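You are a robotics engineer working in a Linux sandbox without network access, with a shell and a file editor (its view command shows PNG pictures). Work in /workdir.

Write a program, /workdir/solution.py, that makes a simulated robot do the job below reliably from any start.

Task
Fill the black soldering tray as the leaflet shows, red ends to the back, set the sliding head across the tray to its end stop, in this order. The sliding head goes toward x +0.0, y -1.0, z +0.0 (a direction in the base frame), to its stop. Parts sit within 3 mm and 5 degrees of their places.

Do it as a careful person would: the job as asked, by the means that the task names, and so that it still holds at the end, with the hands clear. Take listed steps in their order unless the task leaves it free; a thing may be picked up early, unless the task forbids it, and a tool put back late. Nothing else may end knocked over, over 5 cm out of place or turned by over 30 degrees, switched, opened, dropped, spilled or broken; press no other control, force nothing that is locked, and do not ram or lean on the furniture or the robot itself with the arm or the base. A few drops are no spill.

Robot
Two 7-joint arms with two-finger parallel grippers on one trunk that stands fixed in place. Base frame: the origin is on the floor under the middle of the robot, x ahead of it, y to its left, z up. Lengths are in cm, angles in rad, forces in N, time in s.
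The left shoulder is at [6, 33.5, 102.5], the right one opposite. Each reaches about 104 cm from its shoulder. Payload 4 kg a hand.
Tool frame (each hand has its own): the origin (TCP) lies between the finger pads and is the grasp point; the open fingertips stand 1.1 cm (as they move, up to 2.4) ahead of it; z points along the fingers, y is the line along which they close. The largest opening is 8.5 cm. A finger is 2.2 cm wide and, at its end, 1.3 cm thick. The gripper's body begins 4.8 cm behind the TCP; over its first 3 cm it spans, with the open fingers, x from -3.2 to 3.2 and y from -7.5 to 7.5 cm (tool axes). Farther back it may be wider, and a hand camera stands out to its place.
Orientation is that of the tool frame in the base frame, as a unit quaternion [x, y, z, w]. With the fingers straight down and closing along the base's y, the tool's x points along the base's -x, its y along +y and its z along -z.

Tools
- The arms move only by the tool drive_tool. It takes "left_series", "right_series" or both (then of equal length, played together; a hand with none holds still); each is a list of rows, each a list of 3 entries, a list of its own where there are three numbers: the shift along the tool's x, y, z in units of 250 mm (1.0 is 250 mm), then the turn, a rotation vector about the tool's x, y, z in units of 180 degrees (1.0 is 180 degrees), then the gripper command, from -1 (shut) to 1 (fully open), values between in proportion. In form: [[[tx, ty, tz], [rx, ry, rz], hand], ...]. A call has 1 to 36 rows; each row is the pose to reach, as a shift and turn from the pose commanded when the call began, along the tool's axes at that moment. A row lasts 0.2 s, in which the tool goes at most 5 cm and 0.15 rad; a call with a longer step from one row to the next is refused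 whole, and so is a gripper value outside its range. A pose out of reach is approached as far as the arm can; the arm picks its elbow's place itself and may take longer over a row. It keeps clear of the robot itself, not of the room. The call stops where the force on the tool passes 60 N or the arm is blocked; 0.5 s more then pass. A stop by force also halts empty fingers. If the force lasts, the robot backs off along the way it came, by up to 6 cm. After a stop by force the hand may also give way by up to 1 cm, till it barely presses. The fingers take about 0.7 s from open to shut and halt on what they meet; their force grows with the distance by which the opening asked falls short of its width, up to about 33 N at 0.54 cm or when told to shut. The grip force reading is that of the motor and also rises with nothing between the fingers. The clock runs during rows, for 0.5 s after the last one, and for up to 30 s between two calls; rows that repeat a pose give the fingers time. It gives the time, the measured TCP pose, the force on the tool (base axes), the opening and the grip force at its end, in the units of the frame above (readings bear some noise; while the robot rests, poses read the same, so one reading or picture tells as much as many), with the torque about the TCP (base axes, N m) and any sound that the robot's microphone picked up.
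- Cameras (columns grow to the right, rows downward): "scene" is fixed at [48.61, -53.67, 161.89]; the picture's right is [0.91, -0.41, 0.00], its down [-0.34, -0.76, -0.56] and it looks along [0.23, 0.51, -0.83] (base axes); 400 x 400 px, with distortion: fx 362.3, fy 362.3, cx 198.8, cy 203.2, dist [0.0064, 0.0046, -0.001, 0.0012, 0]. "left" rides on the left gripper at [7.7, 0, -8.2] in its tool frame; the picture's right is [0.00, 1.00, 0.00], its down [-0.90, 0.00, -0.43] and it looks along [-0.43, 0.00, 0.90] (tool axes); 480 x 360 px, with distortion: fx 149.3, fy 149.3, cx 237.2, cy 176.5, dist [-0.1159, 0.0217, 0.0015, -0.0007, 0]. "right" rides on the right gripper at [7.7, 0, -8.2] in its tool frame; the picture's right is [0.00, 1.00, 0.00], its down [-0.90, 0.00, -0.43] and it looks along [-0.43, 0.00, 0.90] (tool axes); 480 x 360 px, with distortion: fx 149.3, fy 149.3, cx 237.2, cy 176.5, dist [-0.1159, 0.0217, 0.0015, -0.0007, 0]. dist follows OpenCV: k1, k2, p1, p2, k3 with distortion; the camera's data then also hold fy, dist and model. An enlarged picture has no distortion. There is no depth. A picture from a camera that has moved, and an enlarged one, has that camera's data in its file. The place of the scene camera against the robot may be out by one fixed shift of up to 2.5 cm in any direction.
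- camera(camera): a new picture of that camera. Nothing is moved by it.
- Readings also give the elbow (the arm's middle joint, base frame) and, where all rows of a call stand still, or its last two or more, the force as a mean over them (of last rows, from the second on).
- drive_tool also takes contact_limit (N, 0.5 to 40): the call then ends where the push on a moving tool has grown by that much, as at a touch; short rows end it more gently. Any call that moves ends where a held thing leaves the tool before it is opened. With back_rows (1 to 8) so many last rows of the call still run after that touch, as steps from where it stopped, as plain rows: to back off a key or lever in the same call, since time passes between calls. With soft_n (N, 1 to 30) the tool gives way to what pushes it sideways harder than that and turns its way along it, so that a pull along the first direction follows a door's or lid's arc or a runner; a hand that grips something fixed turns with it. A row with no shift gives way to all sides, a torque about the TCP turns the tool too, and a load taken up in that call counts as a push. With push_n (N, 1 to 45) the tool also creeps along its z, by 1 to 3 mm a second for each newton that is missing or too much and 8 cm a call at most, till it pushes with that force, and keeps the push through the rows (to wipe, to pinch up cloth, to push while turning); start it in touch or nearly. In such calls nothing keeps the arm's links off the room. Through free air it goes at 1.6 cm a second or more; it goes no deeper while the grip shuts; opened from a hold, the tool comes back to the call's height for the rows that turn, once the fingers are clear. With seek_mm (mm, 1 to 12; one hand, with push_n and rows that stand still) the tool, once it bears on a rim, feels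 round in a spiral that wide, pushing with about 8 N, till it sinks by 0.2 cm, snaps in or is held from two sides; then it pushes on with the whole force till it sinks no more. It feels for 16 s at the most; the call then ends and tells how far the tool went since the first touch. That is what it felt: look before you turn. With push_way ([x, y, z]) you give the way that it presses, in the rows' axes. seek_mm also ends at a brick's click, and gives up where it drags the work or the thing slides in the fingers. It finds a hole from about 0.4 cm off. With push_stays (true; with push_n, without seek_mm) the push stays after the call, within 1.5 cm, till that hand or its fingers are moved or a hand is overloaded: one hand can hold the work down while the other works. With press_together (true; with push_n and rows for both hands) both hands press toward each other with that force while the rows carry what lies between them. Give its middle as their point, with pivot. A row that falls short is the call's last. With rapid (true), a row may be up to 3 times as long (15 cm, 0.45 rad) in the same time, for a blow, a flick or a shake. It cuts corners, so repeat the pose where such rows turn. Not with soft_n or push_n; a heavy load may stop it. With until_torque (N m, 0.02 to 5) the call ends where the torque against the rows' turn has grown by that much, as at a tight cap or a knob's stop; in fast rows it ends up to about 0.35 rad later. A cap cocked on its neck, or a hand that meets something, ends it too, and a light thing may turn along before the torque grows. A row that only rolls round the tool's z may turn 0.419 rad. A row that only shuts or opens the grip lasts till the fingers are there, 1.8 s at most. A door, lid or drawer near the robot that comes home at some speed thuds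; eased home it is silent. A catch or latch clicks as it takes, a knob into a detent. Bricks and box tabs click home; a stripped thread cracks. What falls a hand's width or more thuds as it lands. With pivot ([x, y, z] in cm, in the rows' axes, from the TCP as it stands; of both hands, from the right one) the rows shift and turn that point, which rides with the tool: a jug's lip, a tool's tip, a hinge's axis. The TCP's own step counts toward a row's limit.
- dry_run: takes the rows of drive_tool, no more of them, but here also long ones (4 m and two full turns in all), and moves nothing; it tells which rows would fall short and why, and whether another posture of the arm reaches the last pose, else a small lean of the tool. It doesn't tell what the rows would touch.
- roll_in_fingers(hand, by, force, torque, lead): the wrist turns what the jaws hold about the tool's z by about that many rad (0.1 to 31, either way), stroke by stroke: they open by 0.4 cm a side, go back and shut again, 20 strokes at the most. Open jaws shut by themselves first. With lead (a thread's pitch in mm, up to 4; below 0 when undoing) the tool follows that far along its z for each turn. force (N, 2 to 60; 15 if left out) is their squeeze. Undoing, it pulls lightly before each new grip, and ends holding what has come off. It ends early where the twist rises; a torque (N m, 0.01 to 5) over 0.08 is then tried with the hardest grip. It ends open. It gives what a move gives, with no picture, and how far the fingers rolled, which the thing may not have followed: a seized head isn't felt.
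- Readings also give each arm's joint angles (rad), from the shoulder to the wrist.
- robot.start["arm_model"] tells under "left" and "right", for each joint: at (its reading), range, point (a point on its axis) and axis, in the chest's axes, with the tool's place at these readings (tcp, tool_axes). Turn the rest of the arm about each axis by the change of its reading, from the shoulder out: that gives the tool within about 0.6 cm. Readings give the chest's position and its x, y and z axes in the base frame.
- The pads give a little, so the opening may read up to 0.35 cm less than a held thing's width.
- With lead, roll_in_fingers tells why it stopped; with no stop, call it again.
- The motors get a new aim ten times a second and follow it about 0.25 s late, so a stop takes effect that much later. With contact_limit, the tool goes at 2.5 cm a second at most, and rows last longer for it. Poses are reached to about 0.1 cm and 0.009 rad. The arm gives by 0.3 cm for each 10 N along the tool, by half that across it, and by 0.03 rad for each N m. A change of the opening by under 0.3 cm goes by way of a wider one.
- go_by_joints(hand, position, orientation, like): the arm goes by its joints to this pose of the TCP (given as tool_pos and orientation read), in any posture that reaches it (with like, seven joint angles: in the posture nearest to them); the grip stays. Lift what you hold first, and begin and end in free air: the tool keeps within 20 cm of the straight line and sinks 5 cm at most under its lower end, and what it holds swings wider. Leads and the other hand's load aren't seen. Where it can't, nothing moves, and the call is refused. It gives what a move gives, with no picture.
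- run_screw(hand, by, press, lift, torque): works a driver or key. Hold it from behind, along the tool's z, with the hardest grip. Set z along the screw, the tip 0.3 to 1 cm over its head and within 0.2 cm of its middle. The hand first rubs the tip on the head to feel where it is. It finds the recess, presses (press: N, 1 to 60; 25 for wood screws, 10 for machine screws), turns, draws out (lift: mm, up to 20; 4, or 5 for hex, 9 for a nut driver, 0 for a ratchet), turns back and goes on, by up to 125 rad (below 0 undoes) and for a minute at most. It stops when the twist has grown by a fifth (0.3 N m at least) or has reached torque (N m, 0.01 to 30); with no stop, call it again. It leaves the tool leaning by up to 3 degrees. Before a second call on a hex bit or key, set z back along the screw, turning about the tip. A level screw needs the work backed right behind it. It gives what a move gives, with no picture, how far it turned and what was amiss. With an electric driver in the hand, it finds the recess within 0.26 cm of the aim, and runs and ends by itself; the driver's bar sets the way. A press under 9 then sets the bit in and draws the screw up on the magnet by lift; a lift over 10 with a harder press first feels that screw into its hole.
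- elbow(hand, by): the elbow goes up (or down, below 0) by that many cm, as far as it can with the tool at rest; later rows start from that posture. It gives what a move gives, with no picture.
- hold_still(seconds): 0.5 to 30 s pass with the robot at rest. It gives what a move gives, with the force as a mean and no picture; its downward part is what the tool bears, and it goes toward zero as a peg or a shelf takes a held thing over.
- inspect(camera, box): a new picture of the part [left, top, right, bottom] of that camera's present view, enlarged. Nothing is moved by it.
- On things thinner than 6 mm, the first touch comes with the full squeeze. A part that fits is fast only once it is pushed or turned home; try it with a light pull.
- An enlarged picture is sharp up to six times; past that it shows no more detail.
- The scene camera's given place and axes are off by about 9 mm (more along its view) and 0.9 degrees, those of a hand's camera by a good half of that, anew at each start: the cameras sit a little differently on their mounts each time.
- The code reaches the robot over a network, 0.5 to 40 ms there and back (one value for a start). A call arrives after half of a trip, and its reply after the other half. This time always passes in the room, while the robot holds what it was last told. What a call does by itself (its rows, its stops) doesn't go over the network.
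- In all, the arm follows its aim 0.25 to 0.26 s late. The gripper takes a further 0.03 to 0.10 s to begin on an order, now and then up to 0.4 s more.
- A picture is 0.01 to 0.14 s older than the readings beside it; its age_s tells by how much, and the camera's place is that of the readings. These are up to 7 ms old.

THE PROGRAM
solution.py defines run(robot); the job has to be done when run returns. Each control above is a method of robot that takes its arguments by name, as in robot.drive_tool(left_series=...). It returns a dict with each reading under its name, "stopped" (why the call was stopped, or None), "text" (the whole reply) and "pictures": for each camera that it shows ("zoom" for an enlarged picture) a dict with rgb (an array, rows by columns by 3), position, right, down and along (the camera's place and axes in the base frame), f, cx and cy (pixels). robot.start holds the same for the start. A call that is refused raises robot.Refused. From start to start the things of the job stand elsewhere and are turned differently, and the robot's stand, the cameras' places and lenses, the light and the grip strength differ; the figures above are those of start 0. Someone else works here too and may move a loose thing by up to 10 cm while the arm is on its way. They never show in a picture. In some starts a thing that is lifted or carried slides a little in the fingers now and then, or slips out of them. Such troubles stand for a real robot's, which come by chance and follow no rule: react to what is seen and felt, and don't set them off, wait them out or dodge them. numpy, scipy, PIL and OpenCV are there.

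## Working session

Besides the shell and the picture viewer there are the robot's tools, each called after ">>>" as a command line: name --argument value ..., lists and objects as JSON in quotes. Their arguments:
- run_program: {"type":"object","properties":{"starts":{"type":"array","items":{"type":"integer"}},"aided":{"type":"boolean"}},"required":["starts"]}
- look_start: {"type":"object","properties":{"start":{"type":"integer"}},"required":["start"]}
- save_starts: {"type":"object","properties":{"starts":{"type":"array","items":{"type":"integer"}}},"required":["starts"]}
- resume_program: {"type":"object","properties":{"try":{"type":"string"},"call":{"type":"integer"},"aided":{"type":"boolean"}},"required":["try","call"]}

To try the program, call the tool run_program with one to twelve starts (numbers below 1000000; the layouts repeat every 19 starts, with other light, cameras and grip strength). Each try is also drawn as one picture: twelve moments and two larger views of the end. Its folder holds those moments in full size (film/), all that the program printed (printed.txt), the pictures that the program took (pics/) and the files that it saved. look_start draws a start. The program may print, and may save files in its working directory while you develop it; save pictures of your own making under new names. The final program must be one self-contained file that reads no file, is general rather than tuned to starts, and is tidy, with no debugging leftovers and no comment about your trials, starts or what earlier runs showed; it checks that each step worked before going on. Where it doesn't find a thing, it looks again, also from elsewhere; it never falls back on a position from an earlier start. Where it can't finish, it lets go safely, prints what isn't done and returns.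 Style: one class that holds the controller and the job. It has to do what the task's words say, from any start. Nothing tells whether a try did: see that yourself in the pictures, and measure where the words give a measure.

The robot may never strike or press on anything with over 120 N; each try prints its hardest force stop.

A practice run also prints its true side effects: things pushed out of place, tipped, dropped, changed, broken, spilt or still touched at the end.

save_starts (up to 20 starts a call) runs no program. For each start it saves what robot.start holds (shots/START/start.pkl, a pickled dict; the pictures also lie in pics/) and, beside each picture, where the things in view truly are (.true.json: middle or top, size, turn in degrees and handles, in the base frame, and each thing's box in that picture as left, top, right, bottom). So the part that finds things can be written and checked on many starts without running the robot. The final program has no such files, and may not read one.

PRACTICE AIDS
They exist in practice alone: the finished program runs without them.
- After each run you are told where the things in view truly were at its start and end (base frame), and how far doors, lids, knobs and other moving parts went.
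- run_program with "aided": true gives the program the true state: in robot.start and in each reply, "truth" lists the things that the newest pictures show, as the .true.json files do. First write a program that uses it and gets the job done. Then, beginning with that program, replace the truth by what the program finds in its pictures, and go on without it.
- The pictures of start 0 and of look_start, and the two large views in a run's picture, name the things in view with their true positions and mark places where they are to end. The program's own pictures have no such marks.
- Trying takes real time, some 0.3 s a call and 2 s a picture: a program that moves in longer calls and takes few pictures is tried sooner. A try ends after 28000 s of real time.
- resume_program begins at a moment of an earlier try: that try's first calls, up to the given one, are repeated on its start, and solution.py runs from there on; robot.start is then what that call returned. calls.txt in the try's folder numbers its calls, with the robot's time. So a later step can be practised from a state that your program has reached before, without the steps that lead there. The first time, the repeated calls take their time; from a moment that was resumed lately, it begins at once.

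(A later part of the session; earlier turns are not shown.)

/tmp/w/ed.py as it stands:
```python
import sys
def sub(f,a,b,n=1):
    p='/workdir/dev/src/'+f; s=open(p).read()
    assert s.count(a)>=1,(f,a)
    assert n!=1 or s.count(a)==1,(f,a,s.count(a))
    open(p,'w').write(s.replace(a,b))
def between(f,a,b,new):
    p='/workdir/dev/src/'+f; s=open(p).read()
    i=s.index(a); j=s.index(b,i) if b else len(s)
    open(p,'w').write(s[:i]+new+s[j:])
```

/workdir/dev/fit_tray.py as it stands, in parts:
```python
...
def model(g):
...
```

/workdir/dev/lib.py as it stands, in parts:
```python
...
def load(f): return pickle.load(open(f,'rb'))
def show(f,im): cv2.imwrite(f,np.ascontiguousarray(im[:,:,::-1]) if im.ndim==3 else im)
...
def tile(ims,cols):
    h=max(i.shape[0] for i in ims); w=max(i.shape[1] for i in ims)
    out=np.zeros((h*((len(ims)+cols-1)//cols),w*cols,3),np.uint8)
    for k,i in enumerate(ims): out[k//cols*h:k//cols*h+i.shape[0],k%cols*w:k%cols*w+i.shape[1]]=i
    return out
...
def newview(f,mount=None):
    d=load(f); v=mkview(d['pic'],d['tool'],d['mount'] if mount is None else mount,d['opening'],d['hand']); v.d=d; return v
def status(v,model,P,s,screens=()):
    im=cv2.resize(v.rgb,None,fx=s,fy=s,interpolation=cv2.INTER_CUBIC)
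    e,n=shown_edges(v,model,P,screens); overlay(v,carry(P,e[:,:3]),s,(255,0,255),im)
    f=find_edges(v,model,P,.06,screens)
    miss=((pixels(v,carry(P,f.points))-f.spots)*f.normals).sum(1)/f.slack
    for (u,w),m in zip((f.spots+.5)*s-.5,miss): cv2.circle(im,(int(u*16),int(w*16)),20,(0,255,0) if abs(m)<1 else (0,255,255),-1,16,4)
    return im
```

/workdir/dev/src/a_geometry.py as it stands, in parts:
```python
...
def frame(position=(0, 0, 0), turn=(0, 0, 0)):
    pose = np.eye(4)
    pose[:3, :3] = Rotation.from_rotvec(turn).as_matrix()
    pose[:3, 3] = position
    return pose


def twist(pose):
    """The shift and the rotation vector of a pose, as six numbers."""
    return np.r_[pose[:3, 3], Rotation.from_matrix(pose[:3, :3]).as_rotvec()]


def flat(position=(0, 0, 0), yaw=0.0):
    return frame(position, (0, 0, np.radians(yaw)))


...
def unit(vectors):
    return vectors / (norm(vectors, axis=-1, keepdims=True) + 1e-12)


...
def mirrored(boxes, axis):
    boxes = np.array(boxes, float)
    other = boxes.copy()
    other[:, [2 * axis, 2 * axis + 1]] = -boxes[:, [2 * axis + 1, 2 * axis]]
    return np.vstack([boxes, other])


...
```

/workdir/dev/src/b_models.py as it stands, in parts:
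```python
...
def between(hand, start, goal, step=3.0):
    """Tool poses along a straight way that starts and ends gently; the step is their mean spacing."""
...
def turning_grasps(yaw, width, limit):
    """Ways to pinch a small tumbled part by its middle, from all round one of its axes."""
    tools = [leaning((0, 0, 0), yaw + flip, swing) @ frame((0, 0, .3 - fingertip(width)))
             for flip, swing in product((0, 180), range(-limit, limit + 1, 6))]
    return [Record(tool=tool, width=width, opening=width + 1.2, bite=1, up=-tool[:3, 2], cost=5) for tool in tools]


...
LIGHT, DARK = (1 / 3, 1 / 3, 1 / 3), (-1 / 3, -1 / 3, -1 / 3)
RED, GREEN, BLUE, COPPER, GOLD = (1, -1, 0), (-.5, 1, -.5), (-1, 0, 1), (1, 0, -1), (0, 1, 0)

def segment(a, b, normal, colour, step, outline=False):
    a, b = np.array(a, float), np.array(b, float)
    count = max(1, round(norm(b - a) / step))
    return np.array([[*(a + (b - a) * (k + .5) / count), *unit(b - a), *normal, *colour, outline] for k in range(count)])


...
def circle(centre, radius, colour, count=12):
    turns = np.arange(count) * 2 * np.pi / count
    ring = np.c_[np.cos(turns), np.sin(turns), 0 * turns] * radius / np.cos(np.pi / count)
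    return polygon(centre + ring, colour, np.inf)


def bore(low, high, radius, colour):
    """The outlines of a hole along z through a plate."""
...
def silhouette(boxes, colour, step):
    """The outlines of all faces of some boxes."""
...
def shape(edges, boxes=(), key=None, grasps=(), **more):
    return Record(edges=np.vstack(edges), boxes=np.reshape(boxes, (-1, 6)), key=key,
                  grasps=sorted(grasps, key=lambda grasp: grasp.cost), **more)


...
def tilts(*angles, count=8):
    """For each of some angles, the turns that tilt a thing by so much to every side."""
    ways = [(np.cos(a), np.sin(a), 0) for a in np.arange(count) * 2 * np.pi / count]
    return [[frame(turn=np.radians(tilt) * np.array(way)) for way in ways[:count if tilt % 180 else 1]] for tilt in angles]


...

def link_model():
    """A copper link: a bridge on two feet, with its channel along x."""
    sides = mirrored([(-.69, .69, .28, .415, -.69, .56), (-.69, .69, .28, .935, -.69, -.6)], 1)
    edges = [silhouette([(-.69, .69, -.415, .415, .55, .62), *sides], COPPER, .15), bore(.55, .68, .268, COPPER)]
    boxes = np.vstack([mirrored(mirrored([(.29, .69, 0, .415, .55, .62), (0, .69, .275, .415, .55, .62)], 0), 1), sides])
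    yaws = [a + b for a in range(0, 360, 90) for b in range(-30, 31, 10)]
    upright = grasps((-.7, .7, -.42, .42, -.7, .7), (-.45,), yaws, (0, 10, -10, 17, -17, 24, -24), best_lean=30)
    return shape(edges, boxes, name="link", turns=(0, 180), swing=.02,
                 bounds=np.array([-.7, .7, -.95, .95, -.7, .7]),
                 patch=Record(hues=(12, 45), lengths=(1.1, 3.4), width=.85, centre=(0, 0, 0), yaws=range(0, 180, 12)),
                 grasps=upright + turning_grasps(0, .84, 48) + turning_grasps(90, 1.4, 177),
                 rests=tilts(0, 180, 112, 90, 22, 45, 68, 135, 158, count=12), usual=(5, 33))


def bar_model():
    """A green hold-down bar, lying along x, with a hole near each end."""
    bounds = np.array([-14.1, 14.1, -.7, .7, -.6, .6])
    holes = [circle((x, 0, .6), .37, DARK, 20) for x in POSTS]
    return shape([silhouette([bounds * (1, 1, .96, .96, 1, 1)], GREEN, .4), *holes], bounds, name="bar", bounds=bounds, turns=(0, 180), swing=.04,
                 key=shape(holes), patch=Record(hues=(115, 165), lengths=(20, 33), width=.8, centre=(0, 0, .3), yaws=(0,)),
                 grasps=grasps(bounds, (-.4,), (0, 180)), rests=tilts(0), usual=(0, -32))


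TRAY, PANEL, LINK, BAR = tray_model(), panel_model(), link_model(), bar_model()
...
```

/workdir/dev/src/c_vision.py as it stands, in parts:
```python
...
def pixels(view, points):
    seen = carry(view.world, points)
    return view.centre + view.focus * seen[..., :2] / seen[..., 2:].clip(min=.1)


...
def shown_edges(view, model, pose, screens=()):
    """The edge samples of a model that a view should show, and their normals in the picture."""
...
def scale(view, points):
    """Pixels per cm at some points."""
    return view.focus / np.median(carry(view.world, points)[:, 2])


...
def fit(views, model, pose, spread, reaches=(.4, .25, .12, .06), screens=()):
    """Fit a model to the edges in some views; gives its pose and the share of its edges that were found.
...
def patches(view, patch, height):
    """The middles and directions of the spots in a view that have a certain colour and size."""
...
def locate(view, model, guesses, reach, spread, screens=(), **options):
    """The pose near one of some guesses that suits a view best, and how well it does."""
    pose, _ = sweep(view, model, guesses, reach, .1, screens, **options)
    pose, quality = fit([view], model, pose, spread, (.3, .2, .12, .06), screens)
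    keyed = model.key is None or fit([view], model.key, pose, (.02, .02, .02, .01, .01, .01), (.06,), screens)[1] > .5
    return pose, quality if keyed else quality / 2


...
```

View /tmp/w/g.png

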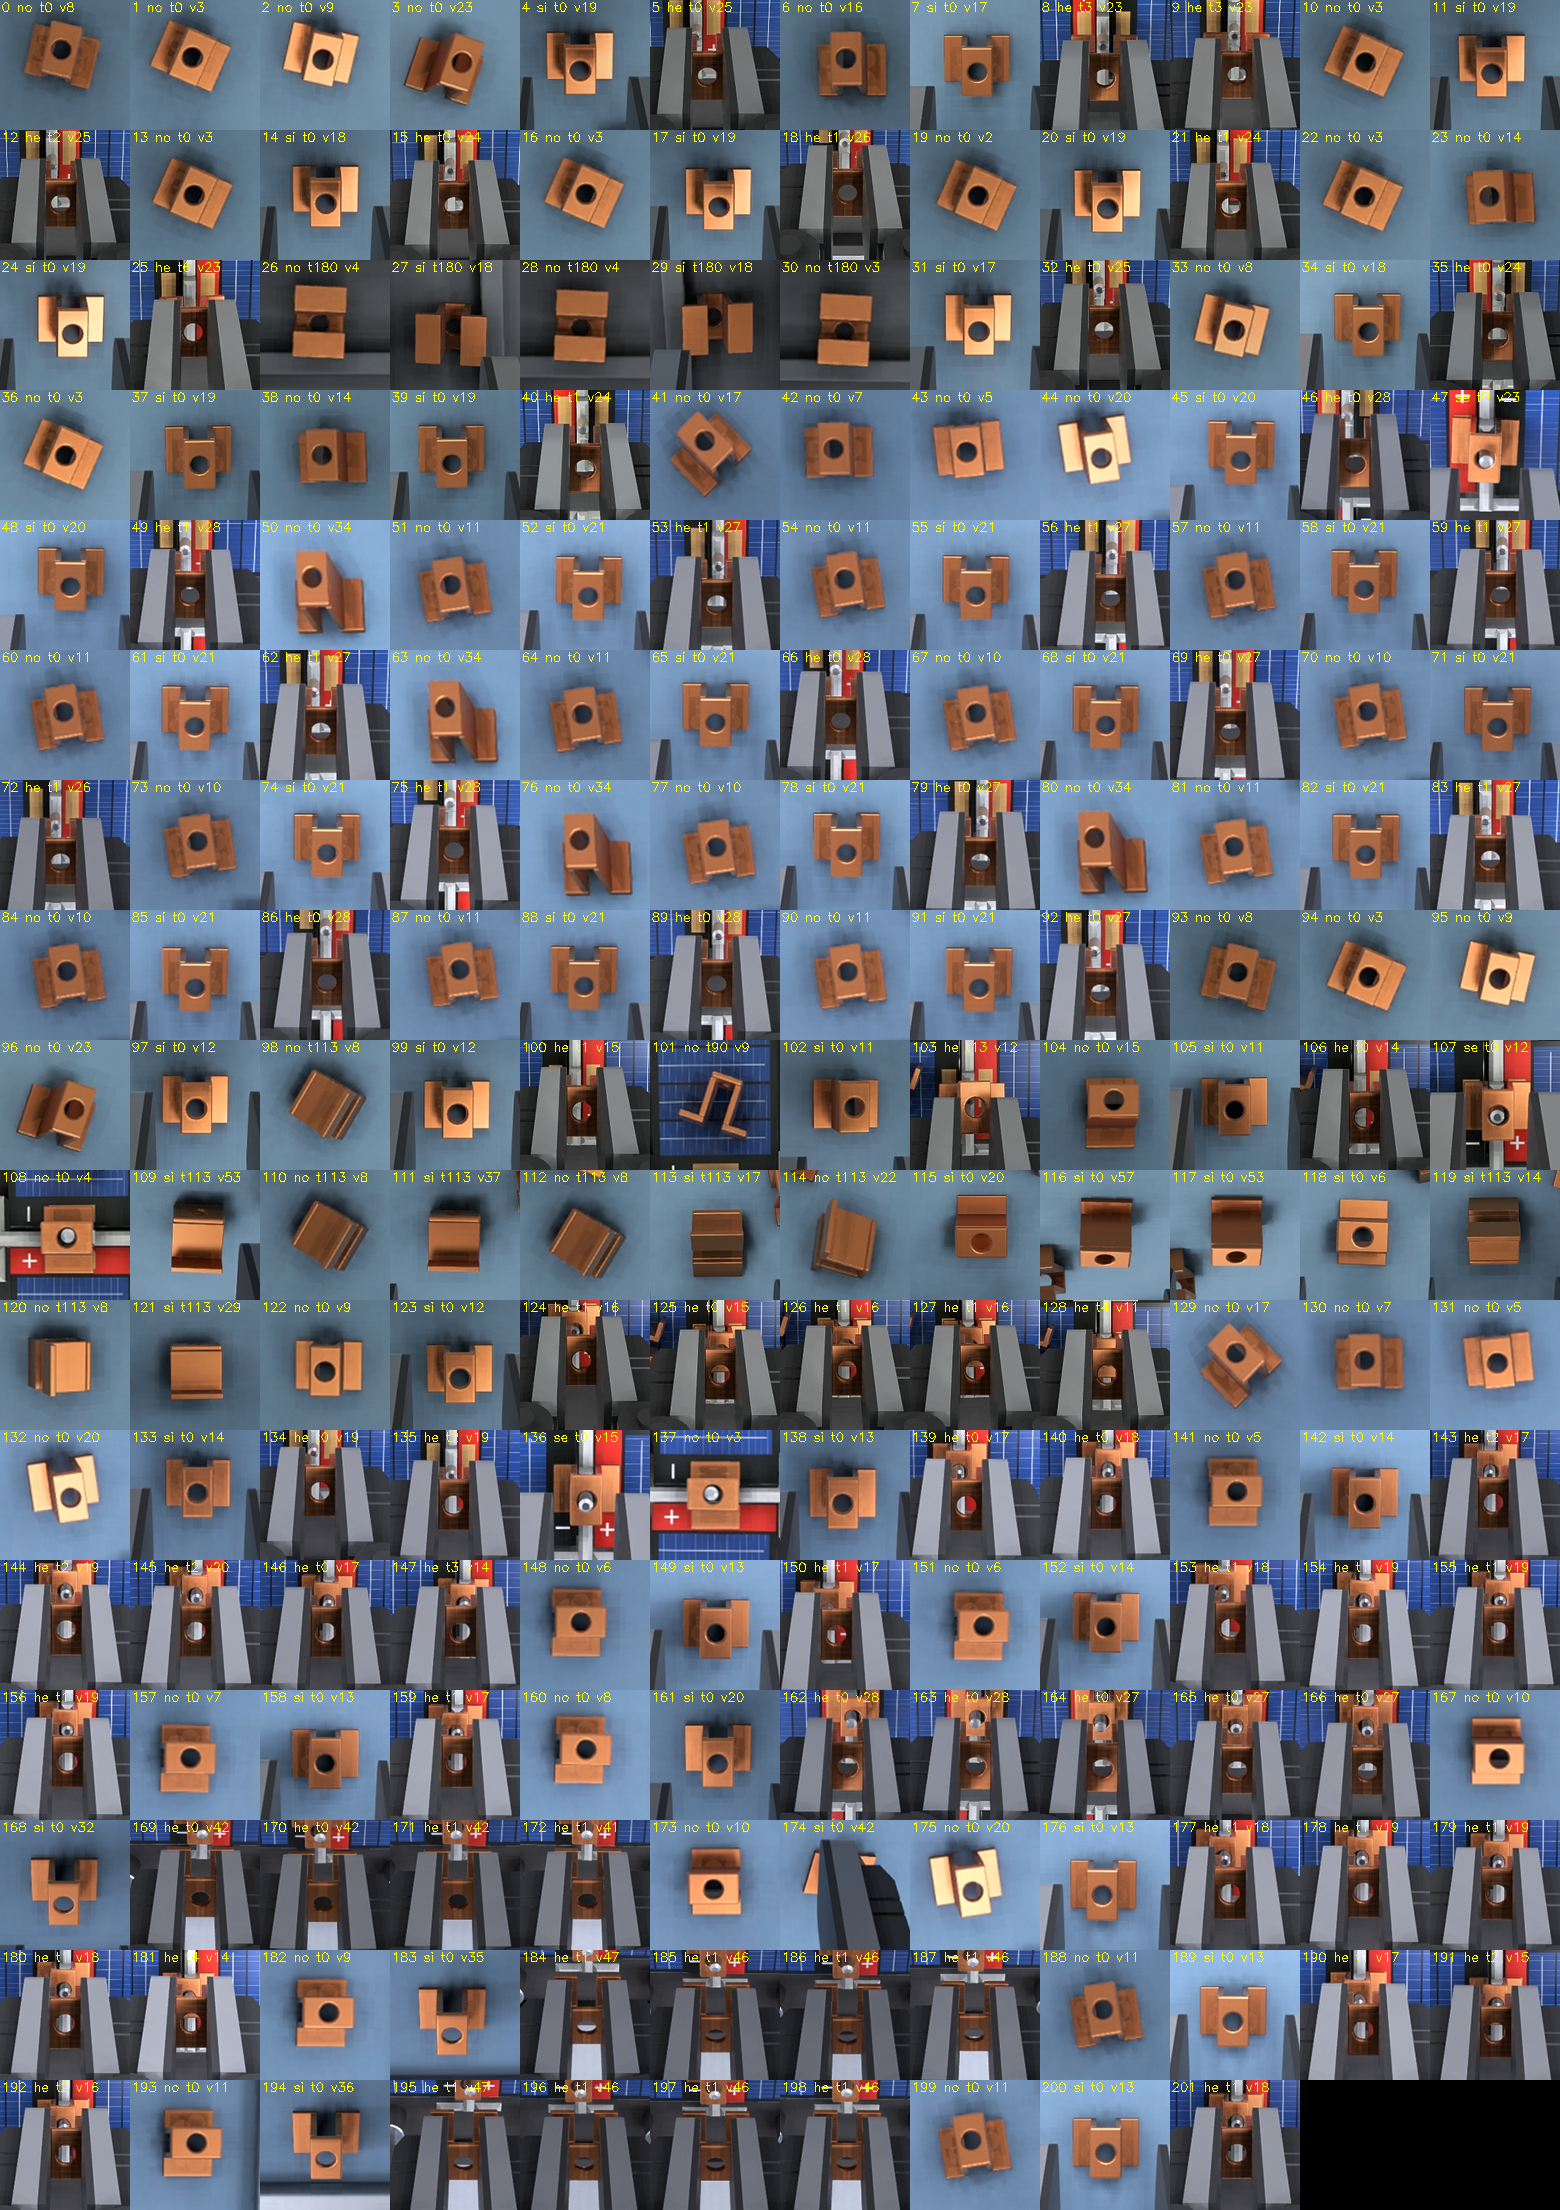

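```bash
cd /tmp/w; cp -r /workdir/dev/src /tmp/w/src_ctx3; cat > e1.py <<'E'
from ed import *
between('b_models.py','def link_model','def bar_model','''def link_model():
    """A copper link: a bridge on two feet, with its channel along x. Between the fingers, its hole is not dark."""
    sides = mirrored([(-.69, .69, .28, .415, -.69, .56), (-.69, .69, .28, .935, -.69, -.6)], 1)
    boxes = np.vstack([mirrored(mirrored([(.29, .69, 0, .415, .55, .62), (0, .69, .275, .415, .55, .62)], 0), 1), sides])
    outline = silhouette([(-.69, .69, -.415, .415, .55, .62), *sides], COPPER, .15)
    hole = circle((0, 0, .68), .268, DARK, 20)
    soles = [segment((.69 * side, .28 * side, -.7), (-.69 * side, .28 * side, -.7), (0, 0, -1), LIGHT, .15) for side in (1, -1)]
    yaws = [a + b for a in range(0, 360, 90) for b in range(-30, 31, 10)]
    upright = grasps((-.7, .7, -.42, .42, -.7, .7), (-.45,), yaws, (0, 10, -10, 17, -17, 24, -24), best_lean=30)
    return shape([outline, hole, *soles], boxes, name="link", turns=(0, 180), swing=.02, key=shape([hole], boxes),
                 gripped=shape([outline, bore(.55, .68, .268, COPPER)], boxes),
                 bounds=np.array([-.7, .7, -.95, .95, -.7, .7]),
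                 patch=Record(hues=(12, 45), lengths=(1.1, 3.4), width=.85, centre=(0, 0, 0), yaws=range(0, 180, 12)),
                 grasps=upright + turning_grasps(0, .84, 48) + turning_grasps(90, 1.4, 177),
                 rests=tilts(0, 180, 112, 90, 22, 45, 68, 135, 158, count=12), usual=(5, 33))


''')
sub('b_models.py','(1, 0, -1), (0, 1, 0)','(.4, .8, -1.2), (0, 1, 0)')
sub('c_vision.py','''    keyed = model.key is None or fit([view], model.key, pose, (.02, .02, .02, .01, .01, .01), (.06,), screens)[1] > .5
    return pose, quality if keyed else quality / 2
''','''    if model.key and len(shown_edges(view, model.key, pose, screens)[0]) > 12:
        if fit([view], model.key, pose, (.02, .02, .02, .01, .01, .01), (.06,), screens)[1] < .5:
            quality /= 2
    return pose, quality
''')
E
python3 e1.py; cat > t1.py <<'E'
exec(open('/workdir/dev/lib.py').read())
rows=load('links.pkl')
sel=[i for i,r in enumerate(rows) if r[1] in('notice','sight') and (i<50 or i>92)]
for i in sel:
    f,kind,c,yw,tilt=rows[i]; v=newview(f); t0=time.time()
    out=[]
    P=[p for p in patches(v,LINK.patch,c[2]) if norm(p[0]-c)<1.2]
    if not P: print(i,kind,tilt,'no patch'); continue
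    place,y0=P[0]
    for rests in LINK.rests[:4]:
        guesses=[flat(place,y0+turn)@rest for turn,rest in product(LINK.patch.yaws,rests)]
        pose,q=locate(v,LINK,guesses,.4,(.8,.8,.8,.1,.1,.2))
        out.append(f"{q:.2f} t{np.degrees(np.arccos(pose[2,2])):3.0f} dz{pose[2,3]-c[2]:5.2f}")
        if tilt<5 and len(out)==2 and i%5: break
    print(i,kind[:2],f'T{tilt:3.0f} v{np.degrees(np.arccos(unit(v.eye-c)[2])):2.0f}',' | '.join(out),f'{time.time()-t0:.1f}s')
E
python3 t1.py
```

```text
0 no T  0 v 8 0.95 t  0 dz 0.34 | 0.61 t166 dz-0.82 | 0.63 t115 dz 1.23 | 0.27 t 93 dz-0.54 1.2s
1 no T  0 v 3 0.92 t  0 dz 0.10 | 0.59 t177 dz-1.02 0.2s
2 no T  0 v 9 0.83 t  1 dz-0.08 | 0.27 t174 dz 0.15 0.2s
3 no T  0 v23 0.90 t  1 dz 0.30 | 0.42 t177 dz-0.82 0.2s
4 si T  0 v19 0.85 t  0 dz 0.09 | 0.59 t176 dz-1.16 0.2s
6 no T  0 v16 0.88 t  1 dz 0.16 | 0.26 t172 dz-0.73 0.2s
7 si T  0 v17 0.85 t  0 dz-0.00 | 0.40 t173 dz-0.86 0.2s
10 no T  0 v 3 0.90 t  0 dz-0.12 | 0.61 t177 dz-1.23 | 0.85 t117 dz-0.19 | 0.28 t 88 dz-0.09 1.2s
11 si T  0 v19 0.79 t  0 dz-0.02 | 0.58 t176 dz-1.25 0.2s
13 no T  0 v 3 0.90 t  1 dz-0.13 | 0.65 t176 dz-1.20 0.2s
14 si T  0 v18 0.80 t  0 dz-0.17 | 0.55 t176 dz-1.40 0.2s
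16 no T  0 v 3 0.90 t  0 dz-0.21 | 0.61 t177 dz-1.32 0.1s
17 si T  0 v19 0.92 t  0 dz-0.13 | 0.62 t179 dz-1.41 0.1s
19 no T  0 v 2 0.94 t  0 dz 0.02 | 0.63 t178 dz-1.11 0.1s
20 si T  0 v19 0.86 t  0 dz 0.01 | 0.62 t177 dz-1.20 | 0.49 t112 dz 0.52 | 0.76 t 89 dz-0.10 1.3s
22 no T  0 v 3 0.90 t  0 dz-0.07 | 0.62 t176 dz-1.18 0.2s
23 no T  0 v14 0.92 t  1 dz-0.16 | 0.57 t174 dz-0.69 0.2s
24 si T  0 v19 0.86 t  0 dz-0.08 | 0.50 t178 dz-1.40 0.2s
26 no T180 v 4 0.69 t  4 dz 1.35 | 0.92 t179 dz 0.19 | 0.39 t116 dz-1.49 | 0.29 t 87 dz-0.27 1.3s
27 si T180 v18 0.67 t  6 dz 1.26 | 0.96 t179 dz 0.09 | 0.23 t116 dz 0.29 | 0.34 t 94 dz 0.30 1.3s
28 no T180 v 4 0.72 t  4 dz 1.26 | 0.99 t179 dz 0.05 | 0.46 t121 dz 0.71 | 0.44 t 87 dz-0.23 1.2s
29 si T180 v18 0.63 t  6 dz 1.08 | 0.91 t179 dz-0.06 | 0.58 t110 dz 0.18 | 0.33 t 91 dz 0.48 1.3s
30 no T180 v 3 0.73 t  3 dz 1.19 | 0.99 t180 dz-0.02 | 0.54 t119 dz 0.89 | 0.46 t 88 dz-0.12 1.2s
31 si T  0 v17 0.84 t  0 dz-0.07 | 0.49 t175 dz-1.36 0.2s
33 no T  0 v 8 0.75 t  1 dz-0.27 | 0.57 t166 dz-1.35 0.2s
34 si T  0 v18 0.91 t  1 dz 0.16 | 0.60 t176 dz-1.07 0.2s
36 no T  0 v 3 0.91 t  0 dz-0.12 | 0.61 t177 dz-1.25 0.2s
37 si T  0 v19 0.92 t  0 dz 0.13 | 0.53 t178 dz-1.10 0.2s
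38 no T  0 v14 0.92 t  1 dz 0.01 | 0.66 t176 dz-0.53 0.2s
39 si T  0 v19 0.88 t  0 dz-0.01 | 0.56 t176 dz-1.21 0.2s
41 no T  0 v17 0.89 t  1 dz 0.11 | 0.48 t174 dz-0.77 0.2s
42 no T  0 v 7 0.97 t  0 dz 0.12 | 0.65 t168 dz-0.90 0.2s
43 no T  0 v 5 0.88 t  0 dz-0.08 | 0.47 t171 dz-1.14 0.2s
44 no T  0 v20 0.85 t  1 dz-0.12 | 0.56 t176 dz-1.28 0.2s
45 si T  0 v20 0.88 t  0 dz 0.09 | 0.63 t177 dz-1.11 | 0.54 t110 dz-0.43 | 0.56 t 93 dz-0.18 1.2s
48 si T  0 v20 0.88 t  0 dz 0.03 | 0.38 t176 dz-1.12 0.2s
93 no T  0 v 8 0.89 t  0 dz 0.14 | 0.60 t168 dz-1.03 0.2s
94 no T  0 v 3 0.89 t  0 dz-0.14 | 0.65 t178 dz-1.19 0.2s
95 no T  0 v 9 0.82 t  1 dz-0.27 | 0.34 t170 dz-1.12 | 0.67 t117 dz-0.01 | 0.28 t 90 dz 0.28 1.3s
96 no T  0 v23 0.94 t  1 dz 0.16 | 0.46 t178 dz-0.84 0.2s
97 si T  0 v12 0.82 t  1 dz-0.15 | 0.45 t178 dz-0.72 0.2s
98 no T113 v 8 0.24 t  4 dz-1.97 | 0.67 t162 dz-0.71 | 0.98 t107 dz 0.53 | 0.72 t 90 dz-0.23 1.3s
99 si T  0 v12 0.77 t  1 dz-0.19 | 0.53 t167 dz-0.69 0.2s
101 no T 90 v 9 0.55 t  6 dz 0.99 | 0.66 t171 dz 0.02 | 0.77 t103 dz 0.37 | 0.94 t 86 dz 0.22 1.2s
102 si T  0 v11 0.97 t  1 dz-0.07 | 0.64 t177 dz-1.08 0.1s
104 no T  0 v15 0.91 t  1 dz 0.02 | 0.57 t175 dz-0.44 0.1s
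105 si T  0 v11 0.84 t  1 dz 0.03 | 0.45 t174 dz-1.12 | 0.61 t114 dz 0.86 | 0.59 t 85 dz 1.82 1.2s
108 no T  0 v 4 0.89 t  1 dz 0.51 | 0.44 t171 dz 0.04 0.2s
109 si T113 v53 0.39 t  6 dz 0.11 | 0.79 t176 dz 0.03 | 0.84 t109 dz-0.06 | 0.87 t 87 dz-0.69 1.3s
110 no T113 v 8 0.24 t  4 dz-1.92 | 0.61 t162 dz-0.51 | 0.92 t107 dz 0.60 | 0.76 t 90 dz-0.11 1.3s
111 si T113 v37 0.30 t  6 dz 0.19 | 0.62 t178 dz 0.34 | 0.40 t108 dz-0.04 | 0.79 t 89 dz 0.36 1.3s
112 no T113 v 8 0.25 t  4 dz-2.11 | 0.50 t171 dz-1.10 | 0.82 t104 dz 0.45 | 0.74 t 90 dz-0.27 1.2s
113 si T113 v17 0.33 t  9 dz 0.38 | 0.54 t172 dz 0.40 | 0.99 t112 dz-0.03 | 0.70 t 91 dz 0.52 1.3s
114 no T113 v22 0.18 t 12 dz-0.33 | 0.37 t172 dz-0.98 | 0.69 t110 dz 0.21 | 0.82 t 85 dz 0.14 1.3s
115 si T  0 v20 0.88 t  1 dz 0.15 | 0.60 t178 dz 0.07 | 0.70 t131 dz 0.18 | 0.70 t 91 dz 0.53 1.8s
116 sight 0 no patch
117 si T  0 v53 0.86 t  5 dz 0.10 | 0.76 t173 dz-0.07 0.2s
118 si T  0 v 6 0.84 t  1 dz-0.19 | 0.64 t176 dz-1.26 0.2s
119 si T113 v14 0.25 t  2 dz 0.42 | 0.65 t166 dz-0.39 | 0.96 t113 dz 0.05 | 0.69 t 92 dz 0.60 1.6s
120 no T113 v 8 0.25 t 19 dz-0.14 | 0.35 t176 dz-0.54 | 0.80 t126 dz-1.37 | 0.24 t 91 dz-0.93 1.4s
121 si T113 v29 0.26 t  2 dz 0.06 | 0.60 t176 dz 0.16 | 0.84 t113 dz-0.19 | 0.35 t 86 dz 0.22 1.4s
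122 no T  0 v 9 0.81 t  1 dz-0.35 | 0.60 t162 dz-1.39 0.2s
123 si T  0 v12 0.77 t  0 dz-0.13 | 0.53 t177 dz-1.39 0.2s
129 no T  0 v17 0.90 t  1 dz 0.10 | 0.46 t174 dz-0.73 0.2s
130 no T  0 v 7 0.97 t  0 dz 0.19 | 0.57 t174 dz-0.88 | 0.65 t116 dz 0.41 | 0.59 t 89 dz-0.33 1.3s
131 no T  0 v 5 0.89 t  0 dz-0.22 | 0.51 t173 dz-1.39 0.2s
132 no T  0 v20 0.85 t  1 dz-0.32 | 0.53 t177 dz-1.50 0.2s
133 si T  0 v14 0.89 t  0 dz-0.39 | 0.57 t178 dz-1.66 0.2s
137 no T  0 v 3 0.85 t  0 dz 0.54 | 0.47 t176 dz 1.52 0.2s
138 si T  0 v13 0.84 t  0 dz 0.13 | 0.53 t177 dz-1.14 0.2s
141 no T  0 v 5 0.89 t  0 dz-0.02 | 0.63 t172 dz-0.96 0.2s
142 si T  0 v14 0.83 t  1 dz 0.15 | 0.55 t178 dz-1.01 0.2s
148 no T  0 v 6 0.88 t  0 dz-0.04 | 0.57 t171 dz-1.08 0.2s
149 si T  0 v13 0.78 t  0 dz 0.03 | 0.43 t171 dz-1.07 0.2s
151 no T  0 v 6 0.88 t  0 dz 0.01 | 0.62 t170 dz-0.97 0.2s
152 si T  0 v14 0.78 t  0 dz 0.02 | 0.42 t171 dz-1.08 0.2s
157 no T  0 v 7 0.88 t  0 dz-0.06 | 0.57 t169 dz-1.02 0.2s
158 si T  0 v13 0.81 t  0 dz 0.12 | 0.41 t171 dz-0.93 0.2s
160 no T  0 v 8 0.88 t  0 dz-0.07 | 0.64 t167 dz-1.12 | 0.62 t116 dz 1.39 | 0.50 t 93 dz 0.05 1.3s
161 si T  0 v20 0.85 t  0 dz-0.04 | 0.56 t177 dz-1.30 0.2s
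167 no T  0 v10 0.80 t  1 dz-0.22 | 0.54 t173 dz-0.00 0.2s
168 si T  0 v32 0.92 t  0 dz 0.14 | 0.36 t169 dz-0.10 0.2s
173 no T  0 v10 0.85 t  0 dz-0.26 | 0.58 t174 dz-0.56 0.1s
174 sight 0 no patch
175 no T  0 v20 0.89 t  0 dz-0.19 | 0.54 t176 dz-1.39 | 0.55 t117 dz-0.12 | 0.26 t 89 dz-0.05 1.4s
176 si T  0 v13 0.93 t  0 dz 0.16 | 0.29 t172 dz-0.93 0.2s
182 no T  0 v 9 0.84 t  0 dz 0.05 | 0.67 t165 dz-0.91 0.2s
183 si T  0 v35 0.93 t  1 dz 0.06 | 0.44 t163 dz-0.06 0.3s
188 no T  0 v11 0.95 t  0 dz 0.18 | 0.42 t171 dz-0.85 0.2s
189 si T  0 v13 0.93 t  0 dz 0.11 | 0.42 t170 dz-0.95 0.2s
193 no T  0 v11 0.89 t  1 dz-0.13 | 0.41 t170 dz-1.01 0.2s
194 si T  0 v36 0.95 t  1 dz 0.08 | 0.45 t163 dz-0.02 0.2s
199 no T  0 v11 0.98 t  0 dz 0.13 | 0.47 t171 dz-0.93 0.2s
200 si T  0 v13 0.89 t  1 dz 0.13 | 0.42 t170 dz-0.96 | 0.60 t114 dz 0.97 | 0.23 t 91 dz 0.19 1.4s
```

```bash
cd /tmp/w; cat > t2.py <<'E'
exec(open('/workdir/dev/lib.py').read())
rows=load('links.pkl'); ims=[]
def crop(im,v,c,s,h=170):
    u=(pixels(v,c)*s).astype(int); im=np.pad(im,((h,h),(h,h),(0,0))); return im[u[1]:u[1]+2*h,u[0]:u[0]+2*h]
for i in (11,33,149,96,117,101,111,114,109,120,121,98):
    f,kind,c,yw,tilt=rows[i]; v=newview(f)
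    place,y0=[p for p in patches(v,LINK.patch,c[2]) if norm(p[0]-c)<1.2][0]
    R={0:[frame()],113:[frame(turn=(s*np.radians(113),0,0)) for s in(1,-1)],90:[frame(turn=(0,s*np.pi/2,0)) for s in(1,-1)]}[round(tilt)]
    guesses=[flat(place,y0+turn)@rest for turn,rest in product(range(0,180,6),R)]
    pose,q=locate(v,LINK,guesses,.4,(.8,.8,.2,.03,.03,.1))
    s=120/scale(v,c[None]); print(i,q,twist(pose)[:3]-c,np.degrees(np.arccos(pose[2,2])))
    ims.append(crop(status(v,LINK,pose,s),v,c,s))
show('g.png',tile(ims,4))
E
python3 t2.py
```

```text
11 0.8172043010752689 [ 0.044  0.097 -0.022] 0.09922625527644827
33 0.7466666666666667 [-0.061  0.059 -0.129] 0.5203612723371455
149 0.8064516129032258 [-0.014  0.075  0.016] 0.23802890168313964
96 0.9375 [-0.242  0.047  0.086] 0.7126849474930923
117 0.8142857142857143 [0.026 0.018 0.087] 0.8039648528828091
101 0.9393939393939394 [ 0.121 -0.137  0.102] 86.87653311427593
111 0.33620689655172414 [-0.059 -0.03   0.023] 112.64876960676506
114 0.734375 [-0.336 -0.086  0.345] 111.46697336923035
109 0.8636363636363636 [ 0.1    0.072 -0.029] 111.66243190792049
120 0.5384615384615384 [-0.131  0.044 -0.909] 110.5452205842983
121 0.8113207547169812 [-0.02   0.202 -0.123] 113.60776869750052
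98 0.8548387096774194 [0.067 0.061 0.181] 114.24391243098931
```

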